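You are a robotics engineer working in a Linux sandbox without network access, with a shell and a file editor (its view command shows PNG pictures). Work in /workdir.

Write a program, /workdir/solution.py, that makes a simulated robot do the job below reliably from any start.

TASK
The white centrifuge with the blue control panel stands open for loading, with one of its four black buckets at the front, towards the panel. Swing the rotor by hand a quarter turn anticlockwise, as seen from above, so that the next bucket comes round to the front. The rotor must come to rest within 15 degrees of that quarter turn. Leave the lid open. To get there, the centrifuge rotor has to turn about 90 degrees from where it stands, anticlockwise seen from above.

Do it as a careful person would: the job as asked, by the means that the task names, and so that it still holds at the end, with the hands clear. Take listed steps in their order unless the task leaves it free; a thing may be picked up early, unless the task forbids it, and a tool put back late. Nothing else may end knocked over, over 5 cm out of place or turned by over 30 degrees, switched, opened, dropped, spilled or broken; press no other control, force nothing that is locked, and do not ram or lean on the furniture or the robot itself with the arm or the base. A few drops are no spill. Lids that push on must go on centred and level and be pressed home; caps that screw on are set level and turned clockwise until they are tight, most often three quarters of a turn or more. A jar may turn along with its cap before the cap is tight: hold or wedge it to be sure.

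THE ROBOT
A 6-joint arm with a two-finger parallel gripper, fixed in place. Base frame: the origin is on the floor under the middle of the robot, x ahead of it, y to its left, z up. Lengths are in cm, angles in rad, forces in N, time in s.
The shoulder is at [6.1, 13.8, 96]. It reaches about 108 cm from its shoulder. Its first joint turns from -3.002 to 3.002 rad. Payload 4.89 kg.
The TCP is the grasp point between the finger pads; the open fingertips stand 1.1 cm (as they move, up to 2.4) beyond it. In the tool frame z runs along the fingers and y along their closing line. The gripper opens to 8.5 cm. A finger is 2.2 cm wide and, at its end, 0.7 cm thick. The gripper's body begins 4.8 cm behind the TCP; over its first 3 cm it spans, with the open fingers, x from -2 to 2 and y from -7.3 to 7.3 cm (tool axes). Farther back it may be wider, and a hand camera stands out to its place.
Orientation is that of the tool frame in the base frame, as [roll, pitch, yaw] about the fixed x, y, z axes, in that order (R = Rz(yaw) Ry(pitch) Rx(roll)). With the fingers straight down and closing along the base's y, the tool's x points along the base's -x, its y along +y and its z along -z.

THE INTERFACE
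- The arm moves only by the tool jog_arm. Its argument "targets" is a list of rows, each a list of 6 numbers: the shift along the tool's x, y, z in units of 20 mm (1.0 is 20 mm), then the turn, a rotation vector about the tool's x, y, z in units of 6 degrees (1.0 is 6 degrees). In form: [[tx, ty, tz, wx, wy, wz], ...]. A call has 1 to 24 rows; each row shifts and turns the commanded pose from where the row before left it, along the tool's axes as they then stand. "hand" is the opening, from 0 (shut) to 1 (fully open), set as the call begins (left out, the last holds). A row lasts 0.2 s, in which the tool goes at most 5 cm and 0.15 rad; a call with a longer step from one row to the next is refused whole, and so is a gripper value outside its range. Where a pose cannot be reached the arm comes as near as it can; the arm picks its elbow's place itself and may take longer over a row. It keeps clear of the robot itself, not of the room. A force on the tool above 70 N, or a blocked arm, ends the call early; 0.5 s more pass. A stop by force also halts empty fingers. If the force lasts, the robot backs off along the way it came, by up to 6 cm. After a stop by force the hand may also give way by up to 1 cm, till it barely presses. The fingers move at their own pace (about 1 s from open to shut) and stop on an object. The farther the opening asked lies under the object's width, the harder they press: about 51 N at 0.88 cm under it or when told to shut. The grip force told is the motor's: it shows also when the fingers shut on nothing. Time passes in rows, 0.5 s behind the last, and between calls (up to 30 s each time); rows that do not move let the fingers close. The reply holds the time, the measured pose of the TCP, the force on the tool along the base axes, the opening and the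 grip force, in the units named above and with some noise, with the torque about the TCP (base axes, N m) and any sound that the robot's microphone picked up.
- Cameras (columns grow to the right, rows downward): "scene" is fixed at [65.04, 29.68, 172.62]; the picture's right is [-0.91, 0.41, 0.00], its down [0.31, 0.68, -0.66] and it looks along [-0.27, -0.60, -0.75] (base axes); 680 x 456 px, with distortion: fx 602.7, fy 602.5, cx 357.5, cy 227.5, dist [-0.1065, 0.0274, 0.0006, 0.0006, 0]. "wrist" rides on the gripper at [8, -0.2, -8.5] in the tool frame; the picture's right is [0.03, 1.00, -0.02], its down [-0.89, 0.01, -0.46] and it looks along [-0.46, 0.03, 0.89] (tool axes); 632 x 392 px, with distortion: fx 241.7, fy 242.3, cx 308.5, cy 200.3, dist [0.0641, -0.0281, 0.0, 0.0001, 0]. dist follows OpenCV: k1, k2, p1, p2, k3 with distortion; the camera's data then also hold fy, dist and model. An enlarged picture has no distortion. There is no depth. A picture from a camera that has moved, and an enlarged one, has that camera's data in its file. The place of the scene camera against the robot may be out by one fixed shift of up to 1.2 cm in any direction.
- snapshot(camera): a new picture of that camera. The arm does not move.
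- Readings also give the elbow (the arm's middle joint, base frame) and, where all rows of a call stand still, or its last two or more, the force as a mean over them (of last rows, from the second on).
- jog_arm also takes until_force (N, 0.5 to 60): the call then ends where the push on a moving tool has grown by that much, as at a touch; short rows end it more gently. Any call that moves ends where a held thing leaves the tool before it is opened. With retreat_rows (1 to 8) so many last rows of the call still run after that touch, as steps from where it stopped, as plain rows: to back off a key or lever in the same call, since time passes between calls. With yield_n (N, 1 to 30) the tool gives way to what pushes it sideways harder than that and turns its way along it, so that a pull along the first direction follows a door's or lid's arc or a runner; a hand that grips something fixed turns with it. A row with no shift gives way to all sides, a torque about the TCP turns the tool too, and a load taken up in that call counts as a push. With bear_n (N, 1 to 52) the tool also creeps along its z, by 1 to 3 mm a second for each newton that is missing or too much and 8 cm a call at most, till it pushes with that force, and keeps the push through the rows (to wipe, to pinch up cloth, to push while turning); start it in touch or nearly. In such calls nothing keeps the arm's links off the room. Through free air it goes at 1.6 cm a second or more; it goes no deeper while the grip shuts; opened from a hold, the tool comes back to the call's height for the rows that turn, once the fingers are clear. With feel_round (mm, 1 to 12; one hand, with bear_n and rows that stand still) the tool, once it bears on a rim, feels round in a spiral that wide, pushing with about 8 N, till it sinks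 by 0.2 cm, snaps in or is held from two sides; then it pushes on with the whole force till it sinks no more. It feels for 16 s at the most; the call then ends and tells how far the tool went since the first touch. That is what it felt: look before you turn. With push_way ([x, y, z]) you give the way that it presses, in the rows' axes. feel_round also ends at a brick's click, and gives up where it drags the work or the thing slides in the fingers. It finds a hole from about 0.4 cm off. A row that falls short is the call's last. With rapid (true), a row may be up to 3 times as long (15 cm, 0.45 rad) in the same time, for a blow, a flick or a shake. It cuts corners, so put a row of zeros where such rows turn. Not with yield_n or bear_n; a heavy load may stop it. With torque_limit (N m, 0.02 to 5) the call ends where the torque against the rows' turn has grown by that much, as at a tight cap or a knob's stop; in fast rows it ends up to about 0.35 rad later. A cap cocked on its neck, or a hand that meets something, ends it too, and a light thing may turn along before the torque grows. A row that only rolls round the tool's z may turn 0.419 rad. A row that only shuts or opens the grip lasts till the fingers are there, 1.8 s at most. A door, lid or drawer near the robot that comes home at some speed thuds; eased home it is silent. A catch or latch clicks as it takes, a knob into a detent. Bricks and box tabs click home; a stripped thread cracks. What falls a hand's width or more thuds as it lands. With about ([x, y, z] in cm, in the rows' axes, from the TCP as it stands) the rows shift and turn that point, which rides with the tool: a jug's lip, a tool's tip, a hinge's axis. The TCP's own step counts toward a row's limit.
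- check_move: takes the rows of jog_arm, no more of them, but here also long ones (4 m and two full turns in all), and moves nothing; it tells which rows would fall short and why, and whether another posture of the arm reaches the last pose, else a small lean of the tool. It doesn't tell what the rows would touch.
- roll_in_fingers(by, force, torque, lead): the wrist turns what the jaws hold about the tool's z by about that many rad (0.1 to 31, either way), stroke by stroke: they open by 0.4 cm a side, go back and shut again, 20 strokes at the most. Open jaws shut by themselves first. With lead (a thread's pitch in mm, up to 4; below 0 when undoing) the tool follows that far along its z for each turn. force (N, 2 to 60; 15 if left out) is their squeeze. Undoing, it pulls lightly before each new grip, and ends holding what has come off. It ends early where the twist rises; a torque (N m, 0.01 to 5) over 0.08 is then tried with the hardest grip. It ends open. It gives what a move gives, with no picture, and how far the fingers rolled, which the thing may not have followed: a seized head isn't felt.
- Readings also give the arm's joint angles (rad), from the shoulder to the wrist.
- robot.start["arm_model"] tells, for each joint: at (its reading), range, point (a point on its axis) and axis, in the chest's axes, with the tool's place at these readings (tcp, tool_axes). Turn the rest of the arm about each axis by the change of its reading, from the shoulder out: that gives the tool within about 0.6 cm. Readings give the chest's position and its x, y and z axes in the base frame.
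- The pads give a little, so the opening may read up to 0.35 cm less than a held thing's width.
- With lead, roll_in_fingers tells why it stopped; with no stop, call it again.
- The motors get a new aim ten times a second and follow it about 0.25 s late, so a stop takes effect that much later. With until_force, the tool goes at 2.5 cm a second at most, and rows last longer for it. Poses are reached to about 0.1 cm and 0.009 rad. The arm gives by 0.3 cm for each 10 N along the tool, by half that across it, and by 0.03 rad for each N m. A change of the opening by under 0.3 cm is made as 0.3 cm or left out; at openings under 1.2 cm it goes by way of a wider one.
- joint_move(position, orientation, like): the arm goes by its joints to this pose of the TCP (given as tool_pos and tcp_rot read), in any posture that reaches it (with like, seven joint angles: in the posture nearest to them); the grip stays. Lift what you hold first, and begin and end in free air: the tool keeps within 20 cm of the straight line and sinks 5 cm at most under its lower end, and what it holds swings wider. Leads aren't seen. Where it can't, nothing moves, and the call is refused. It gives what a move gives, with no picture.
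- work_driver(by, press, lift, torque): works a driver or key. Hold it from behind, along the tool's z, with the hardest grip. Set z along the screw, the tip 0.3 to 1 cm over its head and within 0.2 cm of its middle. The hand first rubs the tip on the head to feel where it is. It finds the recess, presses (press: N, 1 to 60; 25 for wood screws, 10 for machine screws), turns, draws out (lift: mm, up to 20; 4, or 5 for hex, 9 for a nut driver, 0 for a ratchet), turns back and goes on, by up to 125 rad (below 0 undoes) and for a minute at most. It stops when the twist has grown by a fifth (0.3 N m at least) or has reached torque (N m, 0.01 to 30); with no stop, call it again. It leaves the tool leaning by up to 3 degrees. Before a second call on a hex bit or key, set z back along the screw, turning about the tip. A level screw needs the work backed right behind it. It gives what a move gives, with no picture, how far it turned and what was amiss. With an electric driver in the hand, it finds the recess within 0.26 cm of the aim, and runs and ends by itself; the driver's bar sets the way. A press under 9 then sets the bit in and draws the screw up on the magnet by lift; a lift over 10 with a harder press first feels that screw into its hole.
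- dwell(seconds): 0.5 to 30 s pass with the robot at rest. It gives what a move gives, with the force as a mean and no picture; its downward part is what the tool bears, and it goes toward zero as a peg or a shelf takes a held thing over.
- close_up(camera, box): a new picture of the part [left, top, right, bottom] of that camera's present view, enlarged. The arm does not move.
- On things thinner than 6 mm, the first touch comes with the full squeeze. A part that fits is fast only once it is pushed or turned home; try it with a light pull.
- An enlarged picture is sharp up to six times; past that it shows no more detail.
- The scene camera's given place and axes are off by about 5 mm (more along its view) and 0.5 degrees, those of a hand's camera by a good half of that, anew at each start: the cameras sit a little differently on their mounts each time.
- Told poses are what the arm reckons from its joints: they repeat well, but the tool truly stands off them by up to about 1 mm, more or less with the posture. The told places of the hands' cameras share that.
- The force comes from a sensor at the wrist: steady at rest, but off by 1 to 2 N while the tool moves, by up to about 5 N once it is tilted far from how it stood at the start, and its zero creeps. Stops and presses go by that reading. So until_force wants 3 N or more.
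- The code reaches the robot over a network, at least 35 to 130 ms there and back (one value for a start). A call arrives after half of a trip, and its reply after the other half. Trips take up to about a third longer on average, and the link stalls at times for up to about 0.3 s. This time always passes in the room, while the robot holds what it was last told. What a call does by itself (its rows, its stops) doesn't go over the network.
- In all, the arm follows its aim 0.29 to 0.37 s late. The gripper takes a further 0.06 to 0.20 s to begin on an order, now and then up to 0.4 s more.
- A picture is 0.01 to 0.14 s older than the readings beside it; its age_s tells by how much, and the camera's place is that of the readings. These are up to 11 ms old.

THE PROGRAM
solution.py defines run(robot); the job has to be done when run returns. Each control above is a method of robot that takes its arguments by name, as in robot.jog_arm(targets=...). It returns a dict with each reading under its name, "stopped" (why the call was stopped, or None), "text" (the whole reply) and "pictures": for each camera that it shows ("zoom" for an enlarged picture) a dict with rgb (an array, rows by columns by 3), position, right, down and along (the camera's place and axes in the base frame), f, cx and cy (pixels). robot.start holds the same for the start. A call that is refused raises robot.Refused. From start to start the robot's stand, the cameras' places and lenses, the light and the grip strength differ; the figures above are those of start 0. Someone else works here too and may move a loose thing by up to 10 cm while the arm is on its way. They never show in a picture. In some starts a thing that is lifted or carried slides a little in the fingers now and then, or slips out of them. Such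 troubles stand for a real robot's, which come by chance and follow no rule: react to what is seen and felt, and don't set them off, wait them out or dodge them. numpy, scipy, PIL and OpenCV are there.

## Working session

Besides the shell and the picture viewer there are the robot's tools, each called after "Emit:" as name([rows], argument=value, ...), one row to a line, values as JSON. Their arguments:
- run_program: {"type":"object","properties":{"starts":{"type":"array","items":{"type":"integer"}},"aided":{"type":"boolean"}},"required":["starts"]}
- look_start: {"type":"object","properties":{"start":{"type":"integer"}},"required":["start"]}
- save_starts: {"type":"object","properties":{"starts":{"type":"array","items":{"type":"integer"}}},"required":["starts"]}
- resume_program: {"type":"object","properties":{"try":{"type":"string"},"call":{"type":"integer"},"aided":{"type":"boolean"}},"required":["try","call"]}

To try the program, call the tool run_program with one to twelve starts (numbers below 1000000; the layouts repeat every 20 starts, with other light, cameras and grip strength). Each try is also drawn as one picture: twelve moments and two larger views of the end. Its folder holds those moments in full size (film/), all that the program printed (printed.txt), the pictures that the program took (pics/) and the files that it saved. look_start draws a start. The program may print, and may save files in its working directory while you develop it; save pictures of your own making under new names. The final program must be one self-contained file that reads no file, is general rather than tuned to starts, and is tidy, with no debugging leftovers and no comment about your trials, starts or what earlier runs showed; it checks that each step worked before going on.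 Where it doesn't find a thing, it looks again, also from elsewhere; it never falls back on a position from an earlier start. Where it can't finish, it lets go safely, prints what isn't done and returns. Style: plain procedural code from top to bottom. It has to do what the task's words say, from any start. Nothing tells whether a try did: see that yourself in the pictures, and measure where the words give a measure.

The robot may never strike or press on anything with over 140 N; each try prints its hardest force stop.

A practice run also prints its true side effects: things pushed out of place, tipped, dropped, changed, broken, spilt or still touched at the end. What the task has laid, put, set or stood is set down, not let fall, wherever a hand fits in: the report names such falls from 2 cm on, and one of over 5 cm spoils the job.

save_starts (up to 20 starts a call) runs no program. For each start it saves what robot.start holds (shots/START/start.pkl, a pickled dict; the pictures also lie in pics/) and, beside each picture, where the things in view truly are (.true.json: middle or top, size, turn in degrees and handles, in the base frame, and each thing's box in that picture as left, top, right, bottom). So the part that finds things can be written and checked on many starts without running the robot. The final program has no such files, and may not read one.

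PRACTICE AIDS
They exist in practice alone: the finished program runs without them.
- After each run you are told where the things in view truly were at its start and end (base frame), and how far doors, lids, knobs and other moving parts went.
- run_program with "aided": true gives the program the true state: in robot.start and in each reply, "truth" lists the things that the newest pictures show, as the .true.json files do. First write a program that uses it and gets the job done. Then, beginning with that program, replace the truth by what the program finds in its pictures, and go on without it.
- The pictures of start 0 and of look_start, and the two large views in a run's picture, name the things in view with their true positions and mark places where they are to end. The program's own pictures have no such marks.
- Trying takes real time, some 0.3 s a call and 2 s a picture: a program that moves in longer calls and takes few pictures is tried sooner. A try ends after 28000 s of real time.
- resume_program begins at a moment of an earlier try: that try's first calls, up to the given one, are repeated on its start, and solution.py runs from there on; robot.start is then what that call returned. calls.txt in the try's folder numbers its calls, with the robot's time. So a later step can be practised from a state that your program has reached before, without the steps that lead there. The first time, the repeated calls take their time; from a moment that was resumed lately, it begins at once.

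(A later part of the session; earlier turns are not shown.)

View /workdir/runs/003_start17/pics/000_scene.png

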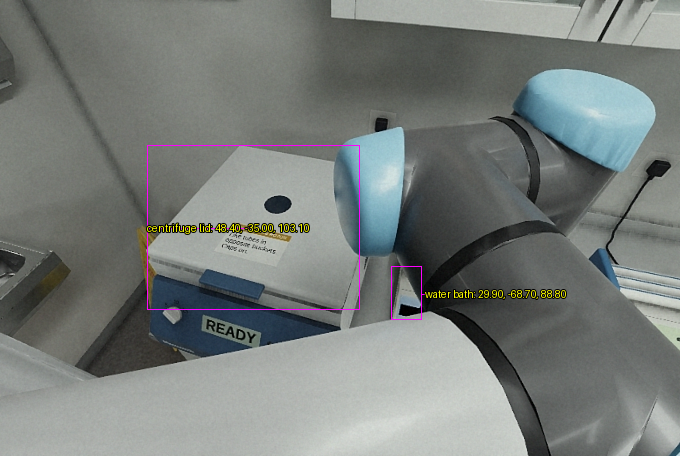

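View /workdir/runs/003_start17/pics/000_wrist.png

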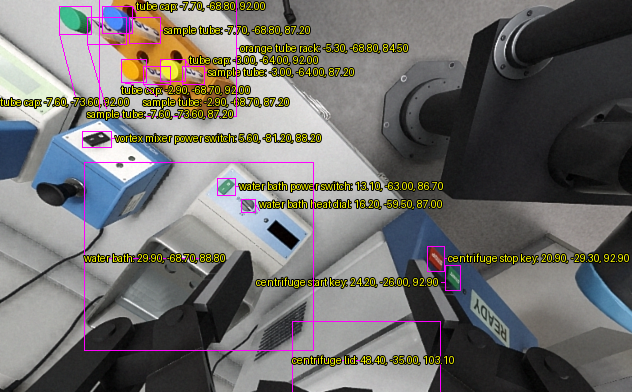

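```bash
cd /workdir; python3 -c "
import pickle
d=pickle.load(open('shots/17/start.pkl','rb'))
for k,v in d.items():
    if k!='pictures': print(k,v)
for k,v in d['pictures'].items():
    print(k,{a:b for a,b in v.items() if a!='rgb'})
"; cat shots/17/pics/000_scene.true.json
```

```text
stopped None
text time: 0.0
tool_pos: [9.4, -44.44, 110.97]
tcp_rot: [3.14, 0.0, 3.142]
contact_force: [0.0, 0.0, 0.0]
moment: [0.0, 0.0, 0.0]
grip_width: 8.51
finger_force: 0.1
joint angles: [-1.799, -0.155, 0.0, 1.798, 1.641, 1.571, -1.799]
elbow: [8.2, 6.19, 137.99]
chest position: [-0.02, 0.01, 96.01]
chest axes: [[1.0, 0.0, 0.0], [0.0, 1.0, 0.0], [0.0, 0.0, 1.0]]
head pan, tilt: [-0.49, 0.829]
time 0.0
tool_pos [9.4, -44.44, 110.97]
tcp_rot [3.14, 0.0, 3.142]
contact_force [0.0, 0.0, 0.0]
moment [0.0, 0.0, 0.0]
grip_width 8.51
finger_force 0.1
joint angles [-1.799, -0.155, 0.0, 1.798, 1.641, 1.571, -1.799]
elbow [8.2, 6.19, 137.99]
chest position [-0.02, 0.01, 96.01]
chest axes [[1.0, 0.0, 0.0], [0.0, 1.0, 0.0], [0.0, 0.0, 1.0]]
head pan, tilt [-0.49, 0.829]
arm_model {'at': [-1.79978, -0.15499, 0.0, 1.79751, 1.64113, 1.57097, -1.79943], 'range': [[-2.96706, 2.96706], [-1.65806, 1.95477], [0.0, 0.0], [0.03491, 2.86234], [-1.15192, 4.76475], [-2.96706, 2.96706], [-3.05433, 3.05433]], 'point': [[6.0, 0.0, 0.0], [19.44, -3.13, 0.0], [19.44, -3.13, 0.0], [8.17, 6.23, 41.99], [-0.7, -31.85, 39.18], [11.66, -34.73, 39.18], [9.4, -44.45, 29.16]], 'axis': [[0.0, 0.0, 1.0], [0.9739, -0.227, 0.0], [0.0, 0.0, 0.0], [0.9739, -0.227, 0.0], [-0.9739, 0.227, 0.0], [0.227, 0.9739, 0.0015], [0.0002, 0.0015, -1.0]], 'slides': [False, False, False, False, False, False, False], 'tcp': [9.4, -44.43, 14.96], 'tool_axes': [[-1.0, 0.0004, -0.0002], [0.0004, 1.0, 0.0015], [0.0002, 0.0015, -1.0]]}
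scene {'position': array([ -0.68, -21.22, 149.41]), 'right': array([-0.4707, -0.8823,  0.    ]), 'down': array([-0.65  ,  0.3468, -0.6762]), 'along': array([ 0.5966, -0.3183, -0.7367]), 'f': 324.3, 'cx': 327.9, 'cy': 235.8, 'fy': 324.2, 'dist': array([-0.0583,  0.0172,  0.0001, -0.0014,  0.    ]), 'model': 'radial', 'age_s': 0.115}
wrist {'position': array([  1.95, -43.63, 119.17]), 'right': array([-0.0177,  0.9977, -0.0659]), 'down': array([0.928 , 0.041 , 0.3704]), 'along': array([ 0.3722, -0.0547, -0.9265]), 'f': 209.7, 'cx': 326.3, 'cy': 198.7, 'fy': 209.5, 'dist': array([-0.0072,  0.0064,  0.0004, -0.0014,  0.    ]), 'model': 'radial', 'age_s': 0.119}
{"time_s": 0.0, "things": [{"name": "centrifuge stop key", "centre": [20.9, -29.3, 92.9], "handles": [[20.8, -29.2, 93.1]], "moves": "slides", "axis": [0.57, -0.56, -0.6], "now": -0.0, "shut_open": [0.0, 0.2]}, {"name": "water bath heat dial", "centre": [16.2, -59.5, 87.0], "handles": [[16.1, -59.3, 87.4]], "moves": "turns", "axis": [0.36, -0.34, -0.87], "pivot": [16.5, -59.8, 86.3], "now": 0.0, "shut_open": [0.0, 170.0]}, {"name": "centrifuge start key", "centre": [24.2, -26.0, 92.9], "handles": [[24.0, -25.9, 93.1]], "moves": "slides", "axis": [0.57, -0.56, -0.6], "now": -0.0, "shut_open": [0.0, 0.2]}, {"name": "tube cap", "centre": [-3.0, -64.0, 92.0], "size": [2.1, 2.1, 1.1], "yaw": -134.0, "tilt": 0, "foot_top_z": [91.5, 92.6]}, {"name": "water bath power switch", "centre": [13.1, -63.0, 86.7], "handles": [[13.0, -62.8, 87.0]], "moves": "turns", "axis": [0.69, 0.72, 0.0], "pivot": [13.2, -63.0, 86.6], "now": -11.0, "shut_open": [-11.0, 11.0]}, {"name": "tube cap", "centre": [-2.9, -68.7, 92.0], "size": [2.1, 2.1, 1.1], "yaw": -134.0, "tilt": 0, "foot_top_z": [91.5, 92.6]}, {"name": "sample tube", "centre": [-3.0,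 -64.0, 87.2], "size": [1.4, 1.4, 10.4], "yaw": -134.0, "tilt": 0, "foot_top_z": [82.0, 92.4]}, {"name": "tube cap", "centre": [-7.7, -68.8, 92.0], "size": [2.1, 2.1, 1.1], "yaw": -134.0, "tilt": 0, "foot_top_z": [91.5, 92.6]}, {"name": "sample tube", "centre": [-2.9, -68.7, 87.2], "size": [1.4, 1.4, 10.4], "yaw": -134.0, "tilt": 0, "foot_top_z": [82.0, 92.4]}, {"name": "sample tube", "centre": [-7.7, -68.8, 87.2], "size": [1.4, 1.4, 10.4], "yaw": -134.0, "tilt": 0, "foot_top_z": [82.0, 92.4]}, {"name": "tube cap", "centre": [-7.6, -73.6, 92.0], "size": [2.1, 2.1, 1.1], "yaw": -134.0, "tilt": 0, "foot_top_z": [91.5, 92.6]}, {"name": "orange tube rack", "centre": [-5.3, -68.8, 84.5], "size": [14.2, 6.7, 5.7], "yaw": -134.0, "tilt": 0, "foot_top_z": [81.6, 87.3]}, {"name": "centrifuge lid", "centre": [48.4, -35.0, 103.1], "handles": [[34.1, -20.8, 103.5]], "moves": "turns", "axis": [0.71, 0.71, 0.0], "pivot": [61.9, -48.4, 101.8], "now": -0.0, "shut_open": [0.0, 88.0], "box": [147, 145, 359, 309]}, {"name": "sample tube", "centre": [-7.6, -73.6, 87.2], "size": [1.4, 1.4, 10.4], "yaw": -134.0, "tilt": 0, "foot_top_z": [82.0, 92.4]}, {"name": "water bath", "centre": [29.9, -68.7, 88.8], "size": [19.5, 38.1, 14.4], "yaw": -134.0, "tilt": 0, "foot_top_z": [81.6, 96.0], "box": [391, 266, 421, 319]}, {"name": "vortex mixer power switch", "centre": [5.6, -81.2, 88.2], "handles": [[5.4, -81.0, 88.3]], "moves": "turns", "axis": [0.69, 0.72, 0.0], "pivot": [5.7, -81.3, 88.1], "now": -11.0, "shut_open": [-11.0, 11.0]}]}
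```

Emit:
save_starts(starts=[37,57,77,97,117,20,21,22,23,24,25,26,27,28,29,30,31,32,33,34])

```text
shots/37: start.pkl, pics/000_scene.true.json, pics/000_wrist.true.json
shots/57: start.pkl, pics/000_scene.true.json, pics/000_wrist.true.json
shots/77: start.pkl, pics/000_scene.true.json, pics/000_wrist.true.json
shots/97: start.pkl, pics/000_scene.true.json, pics/000_wrist.true.json
shots/117: start.pkl, pics/000_scene.true.json, pics/000_wrist.true.json
shots/20: start.pkl, pics/000_scene.true.json, pics/000_wrist.true.json
shots/21: start.pkl, pics/000_scene.true.json, pics/000_wrist.true.json
shots/22: start.pkl, pics/000_scene.true.json, pics/000_wrist.true.json
shots/23: start.pkl, pics/000_scene.true.json, pics/000_wrist.true.json
shots/24: start.pkl, pics/000_scene.true.json, pics/000_wrist.true.json
shots/25: start.pkl, pics/000_scene.true.json, pics/000_wrist.true.json
shots/26: start.pkl, pics/000_scene.true.json, pics/000_wrist.true.json
shots/27: start.pkl, pics/000_scene.true.json, pics/000_wrist.true.json
shots/28: start.pkl, pics/000_scene.true.json, pics/000_wrist.true.json
shots/29: start.pkl, pics/000_scene.true.json, pics/000_wrist.true.json
shots/30: start.pkl, pics/000_scene.true.json, pics/000_wrist.true.json
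shots/31: start.pkl, pics/000_scene.true.json, pics/000_wrist.true.json
shots/32: start.pkl, pics/000_scene.true.json, pics/000_wrist.true.json
shots/33: start.pkl, pics/000_scene.true.json, pics/000_wrist.true.json
shots/34: start.pkl, pics/000_scene.true.json, pics/000_wrist.true.json
```

```bash
cd /workdir; cat > lst.py <<'E'
import pickle,json,numpy as np,sys
for i in map(int,sys.argv[1:]):
    d=pickle.load(open(f'shots/{i}/start.pkl','rb'))
    w=d['pictures']['wrist']
    print(i,d['tool_pos'],d['pictures']['scene']['position'],d['pictures']['scene']['f'],w['f'],np.round(w['position']-d['tool_pos'],1),w['along'],d.get('head pan, tilt'))
    T={}
    for c in ['scene','wrist']:
        for t in json.load(open(f'shots/{i}/pics/000_{c}.true.json'))['things']: T[t['name']]=t
    for n,t in T.items():
        if n in('centrifuge','centrifuge lid','centrifuge rotor'): print('    ',{k:v for k,v in t.items() if k not in('box','moves','shut_open')})
E
python3 lst.py 17 37 57 77 97 117 0 20 1 21 2 22 3 23 4 24 5 25 6 26 27 28 29 30 31 32 33 34
cat > sheet.py <<'E'
import pickle,numpy as np,sys
from PIL import Image, ImageDraw
c=sys.argv[1]; ids=list(map(int,sys.argv[2:]))
W=Image.new('RGB',(680*3,456*((len(ids)+2)//3)))
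for j,i in enumerate(ids):
    im=Image.fromarray(pickle.load(open(f'shots/{i}/start.pkl','rb'))['pictures'][c]['rgb']); ImageDraw.Draw(im).text((5,5),str(i),fill='red')
    W.paste(im,(680*(j%3),456*(j//3)))
W.save('pics/sheet.png')
E
python3 sheet.py scene 37 57 77 97 117 20
```

```text
17 [9.4, -44.44, 110.97] [ -0.68 -21.22 149.41] 324.3 209.7 [-7.4  0.8  8.2] [ 0.3722 -0.0547 -0.9265] [-0.49, 0.829]
     {'name': 'centrifuge lid', 'centre': [48.4, -35.0, 103.1], 'handles': [[34.1, -20.8, 103.5]], 'axis': [0.71, 0.71, 0.0], 'pivot': [61.9, -48.4, 101.8], 'now': -0.0}
37 [55.58, -7.22, 109.96] [  1.48 -18.05 151.64] 360.7 251.6 [-7.6  0.5  8.4] [ 0.4813 -0.0207 -0.8763] [-0.103, 0.597]
     {'name': 'centrifuge lid', 'centre': [58.6, -43.7, 103.1], 'handles': [[43.3, -30.7, 103.5]], 'axis': [0.65, 0.76, 0.0], 'pivot': [73.1, -56.0, 101.8], 'now': -0.0}
     {'name': 'centrifuge', 'centre': [55.7, -41.3, 91.6], 'size': [38.1, 46.0, 20.0], 'yaw': -130.0, 'tilt': 0, 'foot_top_z': [81.6, 101.6]}
57 [9.29, -47.81, 114.82] [ 48.36  14.18 146.45] 567.8 212.7 [-8.2  0.8  8.2] [ 0.464   0.0702 -0.883 ] None
     {'name': 'centrifuge rotor', 'centre': [55.6, -36.9, 94.0], 'axis': [0.0, 0.0, 1.0], 'pivot': [55.6, -36.9, 93.7], 'now': -0.0}
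77 [51.84, -2.26, 111.8] [  0.81 -19.58 150.79] 346.2 269.8 [-7.9  0.5  8.2] [ 0.384  -0.0229 -0.9231] [-0.269, 0.682]
     {'name': 'centrifuge lid', 'centre': [61.2, -41.7, 103.1], 'handles': [[48.5, -26.1, 103.5]], 'axis': [0.77, 0.63, 0.0], 'pivot': [73.2, -56.4, 101.8], 'now': -0.0}
     {'name': 'centrifuge', 'centre': [58.8, -38.7, 91.6], 'size': [38.1, 46.0, 20.0], 'yaw': -141.0, 'tilt': 0, 'foot_top_z': [81.6, 101.6]}
97 [39.94, -39.37, 117.07] [ 84.12  -5.41 144.71] 585.0 256.4 [-7.7  0.3  8.5] [ 0.3515 -0.038  -0.9354] None
     {'name': 'centrifuge rotor', 'centre': [55.6, -36.9, 94.0], 'axis': [0.0, 0.0, 1.0], 'pivot': [55.6, -36.9, 93.7], 'now': -0.0}
     {'name': 'centrifuge', 'centre': [52.8, -34.2, 94.4], 'size': [38.1, 46.0, 20.0], 'yaw': -134.0, 'tilt': 0, 'foot_top_z': [84.4, 104.4]}
     {'name': 'centrifuge lid', 'centre': [69.7, -50.4, 123.6], 'handles': [[69.5, -50.2, 143.7]], 'axis': [0.69, 0.72, 0.0], 'pivot': [69.2, -49.9, 104.6], 'now': 88.0}
117 [16.07, -51.73, 106.95] [ -1.65 -22.67 149.4 ] 375.0 253.7 [-7.5  0.6  8. ] [ 0.4798 -0.028  -0.8769] [-0.684, 0.829]
0 [42.34, 13.25, 126.18] [ 65.04  29.68 172.62] 602.7 241.7 [-7.8 -0.   8.5] [ 0.4603  0.0286 -0.8873] None
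     {'name': 'centrifuge rotor', 'centre': [58.4, -31.4, 105.9], 'axis': [0.0, 0.0, 1.0], 'pivot': [58.4, -31.4, 105.6], 'now': -0.0}
20 [44.74, -23.56, 125.68] [ 11.18 -44.78 164.61] 608.8 217.6 [-7.5  0.3  8.5] [ 0.4208 -0.0076 -0.9071] None
     {'name': 'centrifuge rotor', 'centre': [58.4, -31.4, 105.9], 'axis': [0.0, 0.0, 1.0], 'pivot': [58.4, -31.4, 105.6], 'now': -0.0}
     {'name': 'centrifuge', 'centre': [55.2, -28.2, 106.4], 'size': [43.4, 52.4, 22.7], 'yaw': -135.0, 'tilt': 0, 'foot_top_z': [95.0, 117.8]}
     {'name': 'centrifuge lid', 'centre': [74.1, -47.0, 139.7], 'handles': [[73.9, -46.8, 162.5]], 'axis': [0.7, 0.71, 0.0], 'pivot': [73.6, -46.5, 118.0], 'now': 88.0}
1 [29.52, -44.32, 119.24] [ 60.99  17.07 151.4 ] 585.0 231.1 [-7.5  0.5  8.3] [ 0.4437  0.0101 -0.8961] None
     {'name': 'centrifuge rotor', 'centre': [61.6, -28.6, 96.7], 'axis': [0.0, 0.0, 1.0], 'pivot': [61.6, -28.6, 96.4], 'now': -0.0}
     {'name': 'centrifuge', 'centre': [58.6, -25.8, 97.1], 'size': [39.6, 47.8, 20.8], 'yaw': -133.0, 'tilt': 0, 'foot_top_z': [86.7, 107.5]}
21 [55.66, 6.61, 117.63] [ 90.11  14.45 157.84] 585.0 263.5 [-7.3 -0.1  8.2] [ 0.4755 -0.0027 -0.8797] None
     {'name': 'centrifuge rotor', 'centre': [61.6, -28.6, 96.7], 'axis': [0.0, 0.0, 1.0], 'pivot': [61.6, -28.6, 96.4], 'now': -0.0}
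     {'name': 'centrifuge', 'centre': [58.6, -25.8, 97.1], 'size': [39.6, 47.8, 20.8], 'yaw': -133.0, 'tilt': 0, 'foot_top_z': [86.7, 107.5]}
2 [38.8, 0.97, 128.76] [ -3.74 -59.36 158.73] 573.5 253.3 [-8.2  0.2  8.6] [ 0.3975 -0.0083 -0.9176] None
     {'name': 'centrifuge rotor', 'centre': [50.7, -48.8, 105.8], 'axis': [0.0, 0.0, 1.0], 'pivot': [50.7, -48.8, 105.5], 'now': -0.0}
22 [51.2, -22.84, 120.08] [ -3.78 -49.86 151.5 ] 567.8 242.8 [-7.3 -0.   8.2] [ 0.3828  0.0619 -0.9217] None
     {'name': 'centrifuge rotor', 'centre': [50.7, -48.8, 105.8], 'axis': [0.0, 0.0, 1.0], 'pivot': [50.7, -48.8, 105.5], 'now': -0.0}
     {'name': 'centrifuge', 'centre': [47.5, -45.7, 106.3], 'size': [43.3, 52.3, 22.7], 'yaw': -135.0, 'tilt': 0, 'foot_top_z': [94.9, 117.6]}
3 [43.43, -3.68, 126.14] [  4.1  -34.29 168.09] 596.8 213.3 [-7.8  0.5  8.5] [ 0.419  -0.0636 -0.9057] None
     {'name': 'centrifuge rotor', 'centre': [54.9, -40.8, 105.7], 'axis': [0.0, 0.0, 1.0], 'pivot': [54.9, -40.8, 105.4], 'now': -0.0}
     {'name': 'centrifuge', 'centre': [52.2, -37.3, 106.2], 'size': [42.9, 51.8, 22.5], 'yaw': -141.0, 'tilt': 0, 'foot_top_z': [94.9, 117.4]}
23 [9.24, -47.4, 117.64] [-29.73 -78.87 196.21] 562.2 229.1 [-8.3  0.6  8.5] [ 0.4592 -0.0276 -0.8879] None
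     {'name': 'centrifuge rotor', 'centre': [54.9, -40.8, 105.7], 'axis': [0.0, 0.0, 1.0], 'pivot': [54.9, -40.8, 105.4], 'now': -0.0}
4 [60.29, 11.89, 111.95] [ 91.15  18.75 158.71] 596.8 246.1 [-8.1  0.5  8.5] [ 0.4987  0.0276 -0.8664] None
     {'name': 'centrifuge rotor', 'centre': [58.4, -26.9, 96.3], 'axis': [0.0, 0.0, 1.0], 'pivot': [58.4, -26.9, 96.0], 'now': -0.0}
     {'name': 'centrifuge', 'centre': [55.4, -24.1, 96.7], 'size': [39.7, 47.9, 20.8], 'yaw': -133.0, 'tilt': 0, 'foot_top_z': [86.3, 107.1]}
24 [29.74, -54.33, 110.51] [ 64.46   0.31 163.86] 585.0 254.2 [-7.8  0.2  8.7] [ 0.3981  0.0132 -0.9173] None
     {'name': 'centrifuge rotor', 'centre': [58.4, -26.9, 96.3], 'axis': [0.0, 0.0, 1.0], 'pivot': [58.4, -26.9, 96.0], 'now': -0.0}
     {'name': 'centrifuge', 'centre': [55.4, -24.1, 96.7], 'size': [39.7, 47.9, 20.8], 'yaw': -133.0, 'tilt': 0, 'foot_top_z': [86.3, 107.1]}
5 [58.16, -13.88, 115.3] [ 93.75  10.76 145.55] 573.5 258.5 [-8.2  0.3  8.5] [ 0.504   0.0406 -0.8628] None
     {'name': 'centrifuge rotor', 'centre': [64.9, -28.2, 96.0], 'axis': [0.0, 0.0, 1.0], 'pivot': [64.9, -28.2, 95.7], 'now': -0.0}
     {'name': 'centrifuge', 'centre': [61.8, -25.7, 96.4], 'size': [39.1, 47.2, 20.5], 'yaw': -128.0, 'tilt': 0, 'foot_top_z': [86.1, 106.6]}
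     {'name': 'centrifuge lid', 'centre': [80.6, -40.7, 126.4], 'handles': [[80.5, -40.5, 147.0]], 'axis': [0.62, 0.78, 0.0], 'pivot': [80.1, -40.3, 106.8], 'now': 88.0}
25 [60.68, -14.04, 114.91] [ 89.83  18.39 143.06] 573.5 264.4 [-7.8  0.7  8. ] [ 0.4845 -0.0256 -0.8744] None
     {'name': 'centrifuge rotor', 'centre': [64.9, -28.2, 96.0], 'axis': [0.0, 0.0, 1.0], 'pivot': [64.9, -28.2, 95.7], 'now': -0.0}
     {'name': 'centrifuge', 'centre': [61.8, -25.7, 96.4], 'size': [39.1, 47.2, 20.5], 'yaw': -128.0, 'tilt': 0, 'foot_top_z': [86.1, 106.6]}
     {'name': 'centrifuge lid', 'centre': [80.7, -40.6, 126.4], 'handles': [[80.5, -40.5, 147.0]], 'axis': [0.62, 0.78, 0.0], 'pivot': [80.1, -40.2, 106.8], 'now': 88.0}
6 [63.21, -0.5, 112.91] [109.52   3.39 137.42] 579.2 213.1 [-7.8 -0.1  8.4] [ 0.3782  0.0021 -0.9258] None
     {'name': 'centrifuge rotor', 'centre': [61.4, -28.2, 92.0], 'axis': [0.0, 0.0, 1.0], 'pivot': [61.4, -28.2, 91.7], 'now': -0.0}
     {'name': 'centrifuge', 'centre': [58.3, -25.6, 92.4], 'size': [38.5, 46.4, 20.2], 'yaw': -129.0, 'tilt': 0, 'foot_top_z': [82.3, 102.4]}
     {'name': 'centrifuge lid', 'centre': [76.6, -40.6, 121.9], 'handles': [[76.4, -40.5, 142.2]], 'axis': [0.63, 0.77, 0.0], 'pivot': [76.1, -40.2, 102.6], 'now': 88.0}
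26 [59.58, -9.17, 113.81] [ 94.62  10.85 142.12] 585.0 246.4 [-8.1 -0.3  8.7] [ 0.4301  0.0606 -0.9007] None
     {'name': 'centrifuge rotor', 'centre': [61.4, -28.2, 92.0], 'axis': [0.0, 0.0, 1.0], 'pivot': [61.4, -28.2, 91.7], 'now': -0.0}
     {'name': 'centrifuge', 'centre': [58.3, -25.6, 92.4], 'size': [38.5, 46.4, 20.2], 'yaw': -129.0, 'tilt': 0, 'foot_top_z': [82.3, 102.4]}
     {'name': 'centrifuge lid', 'centre': [76.6, -40.6, 121.9], 'handles': [[76.4, -40.5, 142.2]], 'axis': [0.63, 0.77, 0.0], 'pivot': [76.1, -40.2, 102.6], 'now': 88.0}
27 [46.18, -16.07, 124.26] [ 95.35  -4.93 151.06] 579.2 211.2 [-8.   0.4  8. ] [ 0.5052 -0.033  -0.8623] None
     {'name': 'centrifuge rotor', 'centre': [56.0, -36.9, 104.9], 'axis': [0.0, 0.0, 1.0], 'pivot': [56.0, -36.9, 104.6], 'now': -0.0}
     {'name': 'centrifuge', 'centre': [52.7, -33.8, 105.4], 'size': [42.9, 51.8, 22.5], 'yaw': -133.0, 'tilt': 0, 'foot_top_z': [94.1, 116.6]}
28 [34.15, -18.53, 128.37] [ 62.59  21.31 157.  ] 579.2 217.4 [-8.4 -0.3  8.5] [ 0.4122 -0.0148 -0.911 ] None
     {'name': 'centrifuge rotor', 'centre': [58.4, -32.6, 106.0], 'axis': [0.0, 0.0, 1.0], 'pivot': [58.4, -32.6, 105.7], 'now': -0.0}
     {'name': 'centrifuge', 'centre': [55.0, -29.6, 106.5], 'size': [43.3, 52.3, 22.7], 'yaw': -132.0, 'tilt': 0, 'foot_top_z': [95.1, 117.8]}
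29 [53.69, -16.18, 118.24] [ 14.93 -58.68 147.93] 585.0 236.7 [-8.1 -0.3  8.6] [ 0.4686 -0.0114 -0.8834] None
     {'name': 'centrifuge rotor', 'centre': [55.5, -37.8, 95.6], 'axis': [0.0, 0.0, 1.0], 'pivot': [55.5, -37.8, 95.3], 'now': -0.0}
     {'name': 'centrifuge', 'centre': [53.0, -34.7, 96.0], 'size': [39.0, 47.1, 20.5], 'yaw': -140.0, 'tilt': 0, 'foot_top_z': [85.8, 106.3]}
     {'name': 'centrifuge lid', 'centre': [68.3, -53.1, 126.0], 'handles': [[68.2, -52.9, 146.6]], 'axis': [0.77, 0.64, 0.0], 'pivot': [67.9, -52.6, 106.5], 'now': 88.0}
30 [47.34, -2.75, 125.6] [ 72.27  10.39 167.37] 573.5 255.8 [-7.3  0.7  8. ] [ 0.4723  0.0015 -0.8814] None
     {'name': 'centrifuge rotor', 'centre': [53.7, -36.0, 104.2], 'axis': [0.0, 0.0, 1.0], 'pivot': [53.7, -36.0, 103.9], 'now': -0.0}
     {'name': 'centrifuge', 'centre': [50.6, -32.9, 104.7], 'size': [42.7, 51.5, 22.4], 'yaw': -135.0, 'tilt': 0, 'foot_top_z': [93.5, 115.9]}
31 [37.19, -29.43, 129.14] [ 73.05  16.27 154.2 ] 602.7 236.9 [-7.6 -0.2  8. ] [ 0.4562  0.0537 -0.8882] None
     {'name': 'centrifuge rotor', 'centre': [61.3, -30.9, 105.5], 'axis': [0.0, 0.0, 1.0], 'pivot': [61.3, -30.9, 105.1], 'now': -0.0}
     {'name': 'centrifuge', 'centre': [58.0, -27.9, 105.9], 'size': [43.0, 51.9, 22.5], 'yaw': -134.0, 'tilt': 0, 'foot_top_z': [94.6, 117.2]}
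     {'name': 'centrifuge lid', 'centre': [77.2, -46.1, 138.9], 'handles': [[77.0, -45.9, 161.6]], 'axis': [0.69, 0.72, 0.0], 'pivot': [76.7, -45.6, 117.4], 'now': 88.0}
32 [46.55, -9.18, 126.27] [ 92.42  -2.21 159.53] 562.2 240.0 [-8.2 -0.4  8.3] [ 0.404   0.0518 -0.9133] None
     {'name': 'centrifuge rotor', 'centre': [59.0, -32.1, 106.8], 'axis': [0.0, 0.0, 1.0], 'pivot': [59.0, -32.1, 106.4], 'now': -0.0}
     {'name': 'centrifuge', 'centre': [55.8, -29.1, 107.2], 'size': [43.4, 52.4, 22.7], 'yaw': -133.0, 'tilt': 0, 'foot_top_z': [95.9, 118.6]}
33 [55.82, -15.92, 115.04] [ 18.82 -62.05 148.58] 590.9 240.3 [-7.4  0.8  8.4] [ 0.4079  0.0359 -0.9123] None
     {'name': 'centrifuge rotor', 'centre': [56.3, -36.9, 97.7], 'axis': [0.0, 0.0, 1.0], 'pivot': [56.3, -36.9, 97.4], 'now': -0.0}
     {'name': 'centrifuge', 'centre': [53.3, -34.1, 98.1], 'size': [39.9, 48.2, 20.9], 'yaw': -133.0, 'tilt': 0, 'foot_top_z': [87.7, 108.6]}
     {'name': 'centrifuge lid', 'centre': [71.3, -50.8, 128.8], 'handles': [[71.1, -50.6, 149.8]], 'axis': [0.68, 0.73, 0.0], 'pivot': [70.8, -50.3, 108.8], 'now': 88.0}
34 [28.47, -38.04, 120.46] [ 82.27  36.9  164.75] 585.0 233.2 [-8.   0.1  8.6] [ 0.3823  0.0129 -0.9239] None
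     {'name': 'centrifuge rotor', 'centre': [56.7, -34.7, 96.4], 'axis': [0.0, 0.0, 1.0], 'pivot': [56.7, -34.7, 96.1], 'now': -0.0}
     {'name': 'centrifuge', 'centre': [53.7, -31.9, 96.8], 'size': [39.2, 47.4, 20.6], 'yaw': -132.0, 'tilt': 0, 'foot_top_z': [86.5, 107.1]}
     {'name': 'centrifuge lid', 'centre': [71.6, -48.2, 126.9], 'handles': [[71.4, -48.0, 147.6]], 'axis': [0.67, 0.74, 0.0], 'pivot': [71.1, -47.8, 107.3], 'now': 88.0}
```

View /workdir/pics/sheet.png

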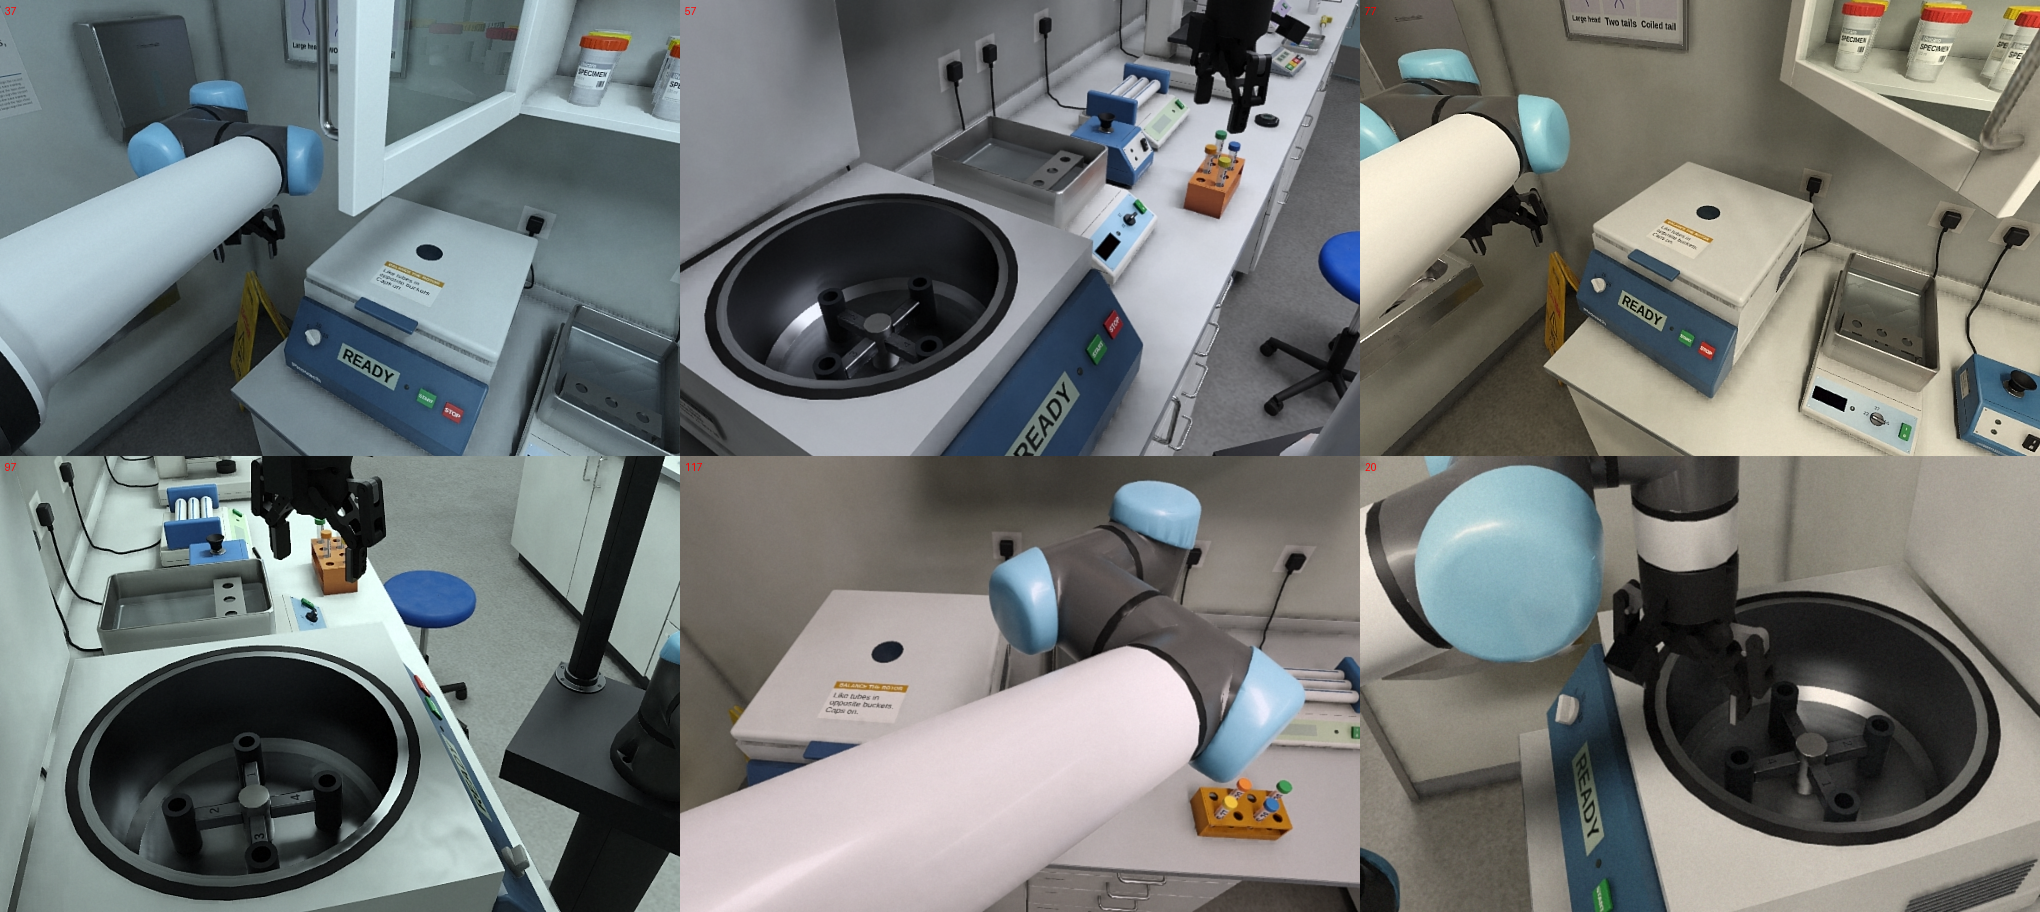

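```bash
cd /workdir; cat > solution.py <<'E'
import pickle
import numpy as np
from scipy.spatial.transform import Rotation as Rot

def pose(r):
    return np.array(r["tool_pos"], float), Rot.from_euler("xyz", r["tcp_rot"])

def down(yaw):
    return Rot.from_euler("xyz", [np.pi, 0, yaw])

def move(robot, r, p, R, step=4.0, turn=0.14, **kw):
    p0, R0 = pose(r)
    w = (R0.inv() * R).as_rotvec()
    n = int(max(1, np.ceil(np.linalg.norm(p - p0) / step), np.ceil(np.linalg.norm(w) / turn)))
    rows = []
    for i in range(n):
        Ri = R0 * Rot.from_rotvec(w * i / n)
        rows.append([*(Ri.inv().apply((p - p0) / n) / 2), *(np.degrees(w / n) / 6)])
    for i in range(0, n, 24):
        r = robot.jog_arm(targets=[[float(v) for v in x] for x in rows[i:i + 24]], **kw)
        if r["stopped"]: break
    return r

def run(robot):
    r = robot.start
    print(r["text"]); print([m for m in dir(robot) if not m.startswith('_')])
    T = {t["name"]: t for t in r["truth"]}
    if "centrifuge rotor" not in T:
        print(T); return
    c = np.array(T["centrifuge rotor"]["pivot"])
    log = [r]
    def go(p, yaw, **kw):
        nonlocal r
        r = move(robot, r, np.array(p, float), down(np.radians(yaw)), **kw)
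        print(np.round(p,2), yaw, '->', r["tool_pos"], r["tcp_rot"], r["contact_force"], r["stopped"], list(r["pictures"]), r["time"])
        log.append(r)
    def snap():
        s = robot.snapshot(camera="wrist"); log.append(s)
    p0, _ = pose(r)
    go([p0[0], p0[1], c[2] + 28], 180); snap()
    print(r["text"])
    go(c + [-15, 15, 28], 135); snap()
    go(c + [0, 0, 22], 135); snap()
    go(c + [0, 0, 12], 180); snap()
    go(c + [0, 0, 12], 90); snap()
    go(c + [0, 0, 7], 90); snap()
    log.append(robot.close_up(camera="wrist", box=[200, 120, 420, 300]))
    log.append(robot.snapshot(camera="scene"))
    r = robot.jog_arm(targets=[[0]*6], hand=0)
    print(r["text"])
    go(c + [0, 0, 1], 90, until_force=4, step=0.25)
    print(r["text"]); snap()
    log.append(robot.snapshot(camera="scene"))
    go(c + [0, 0, 22], 90)
    pickle.dump(log, open("log.pkl", "wb"))
E
```

```text
(no output)
```

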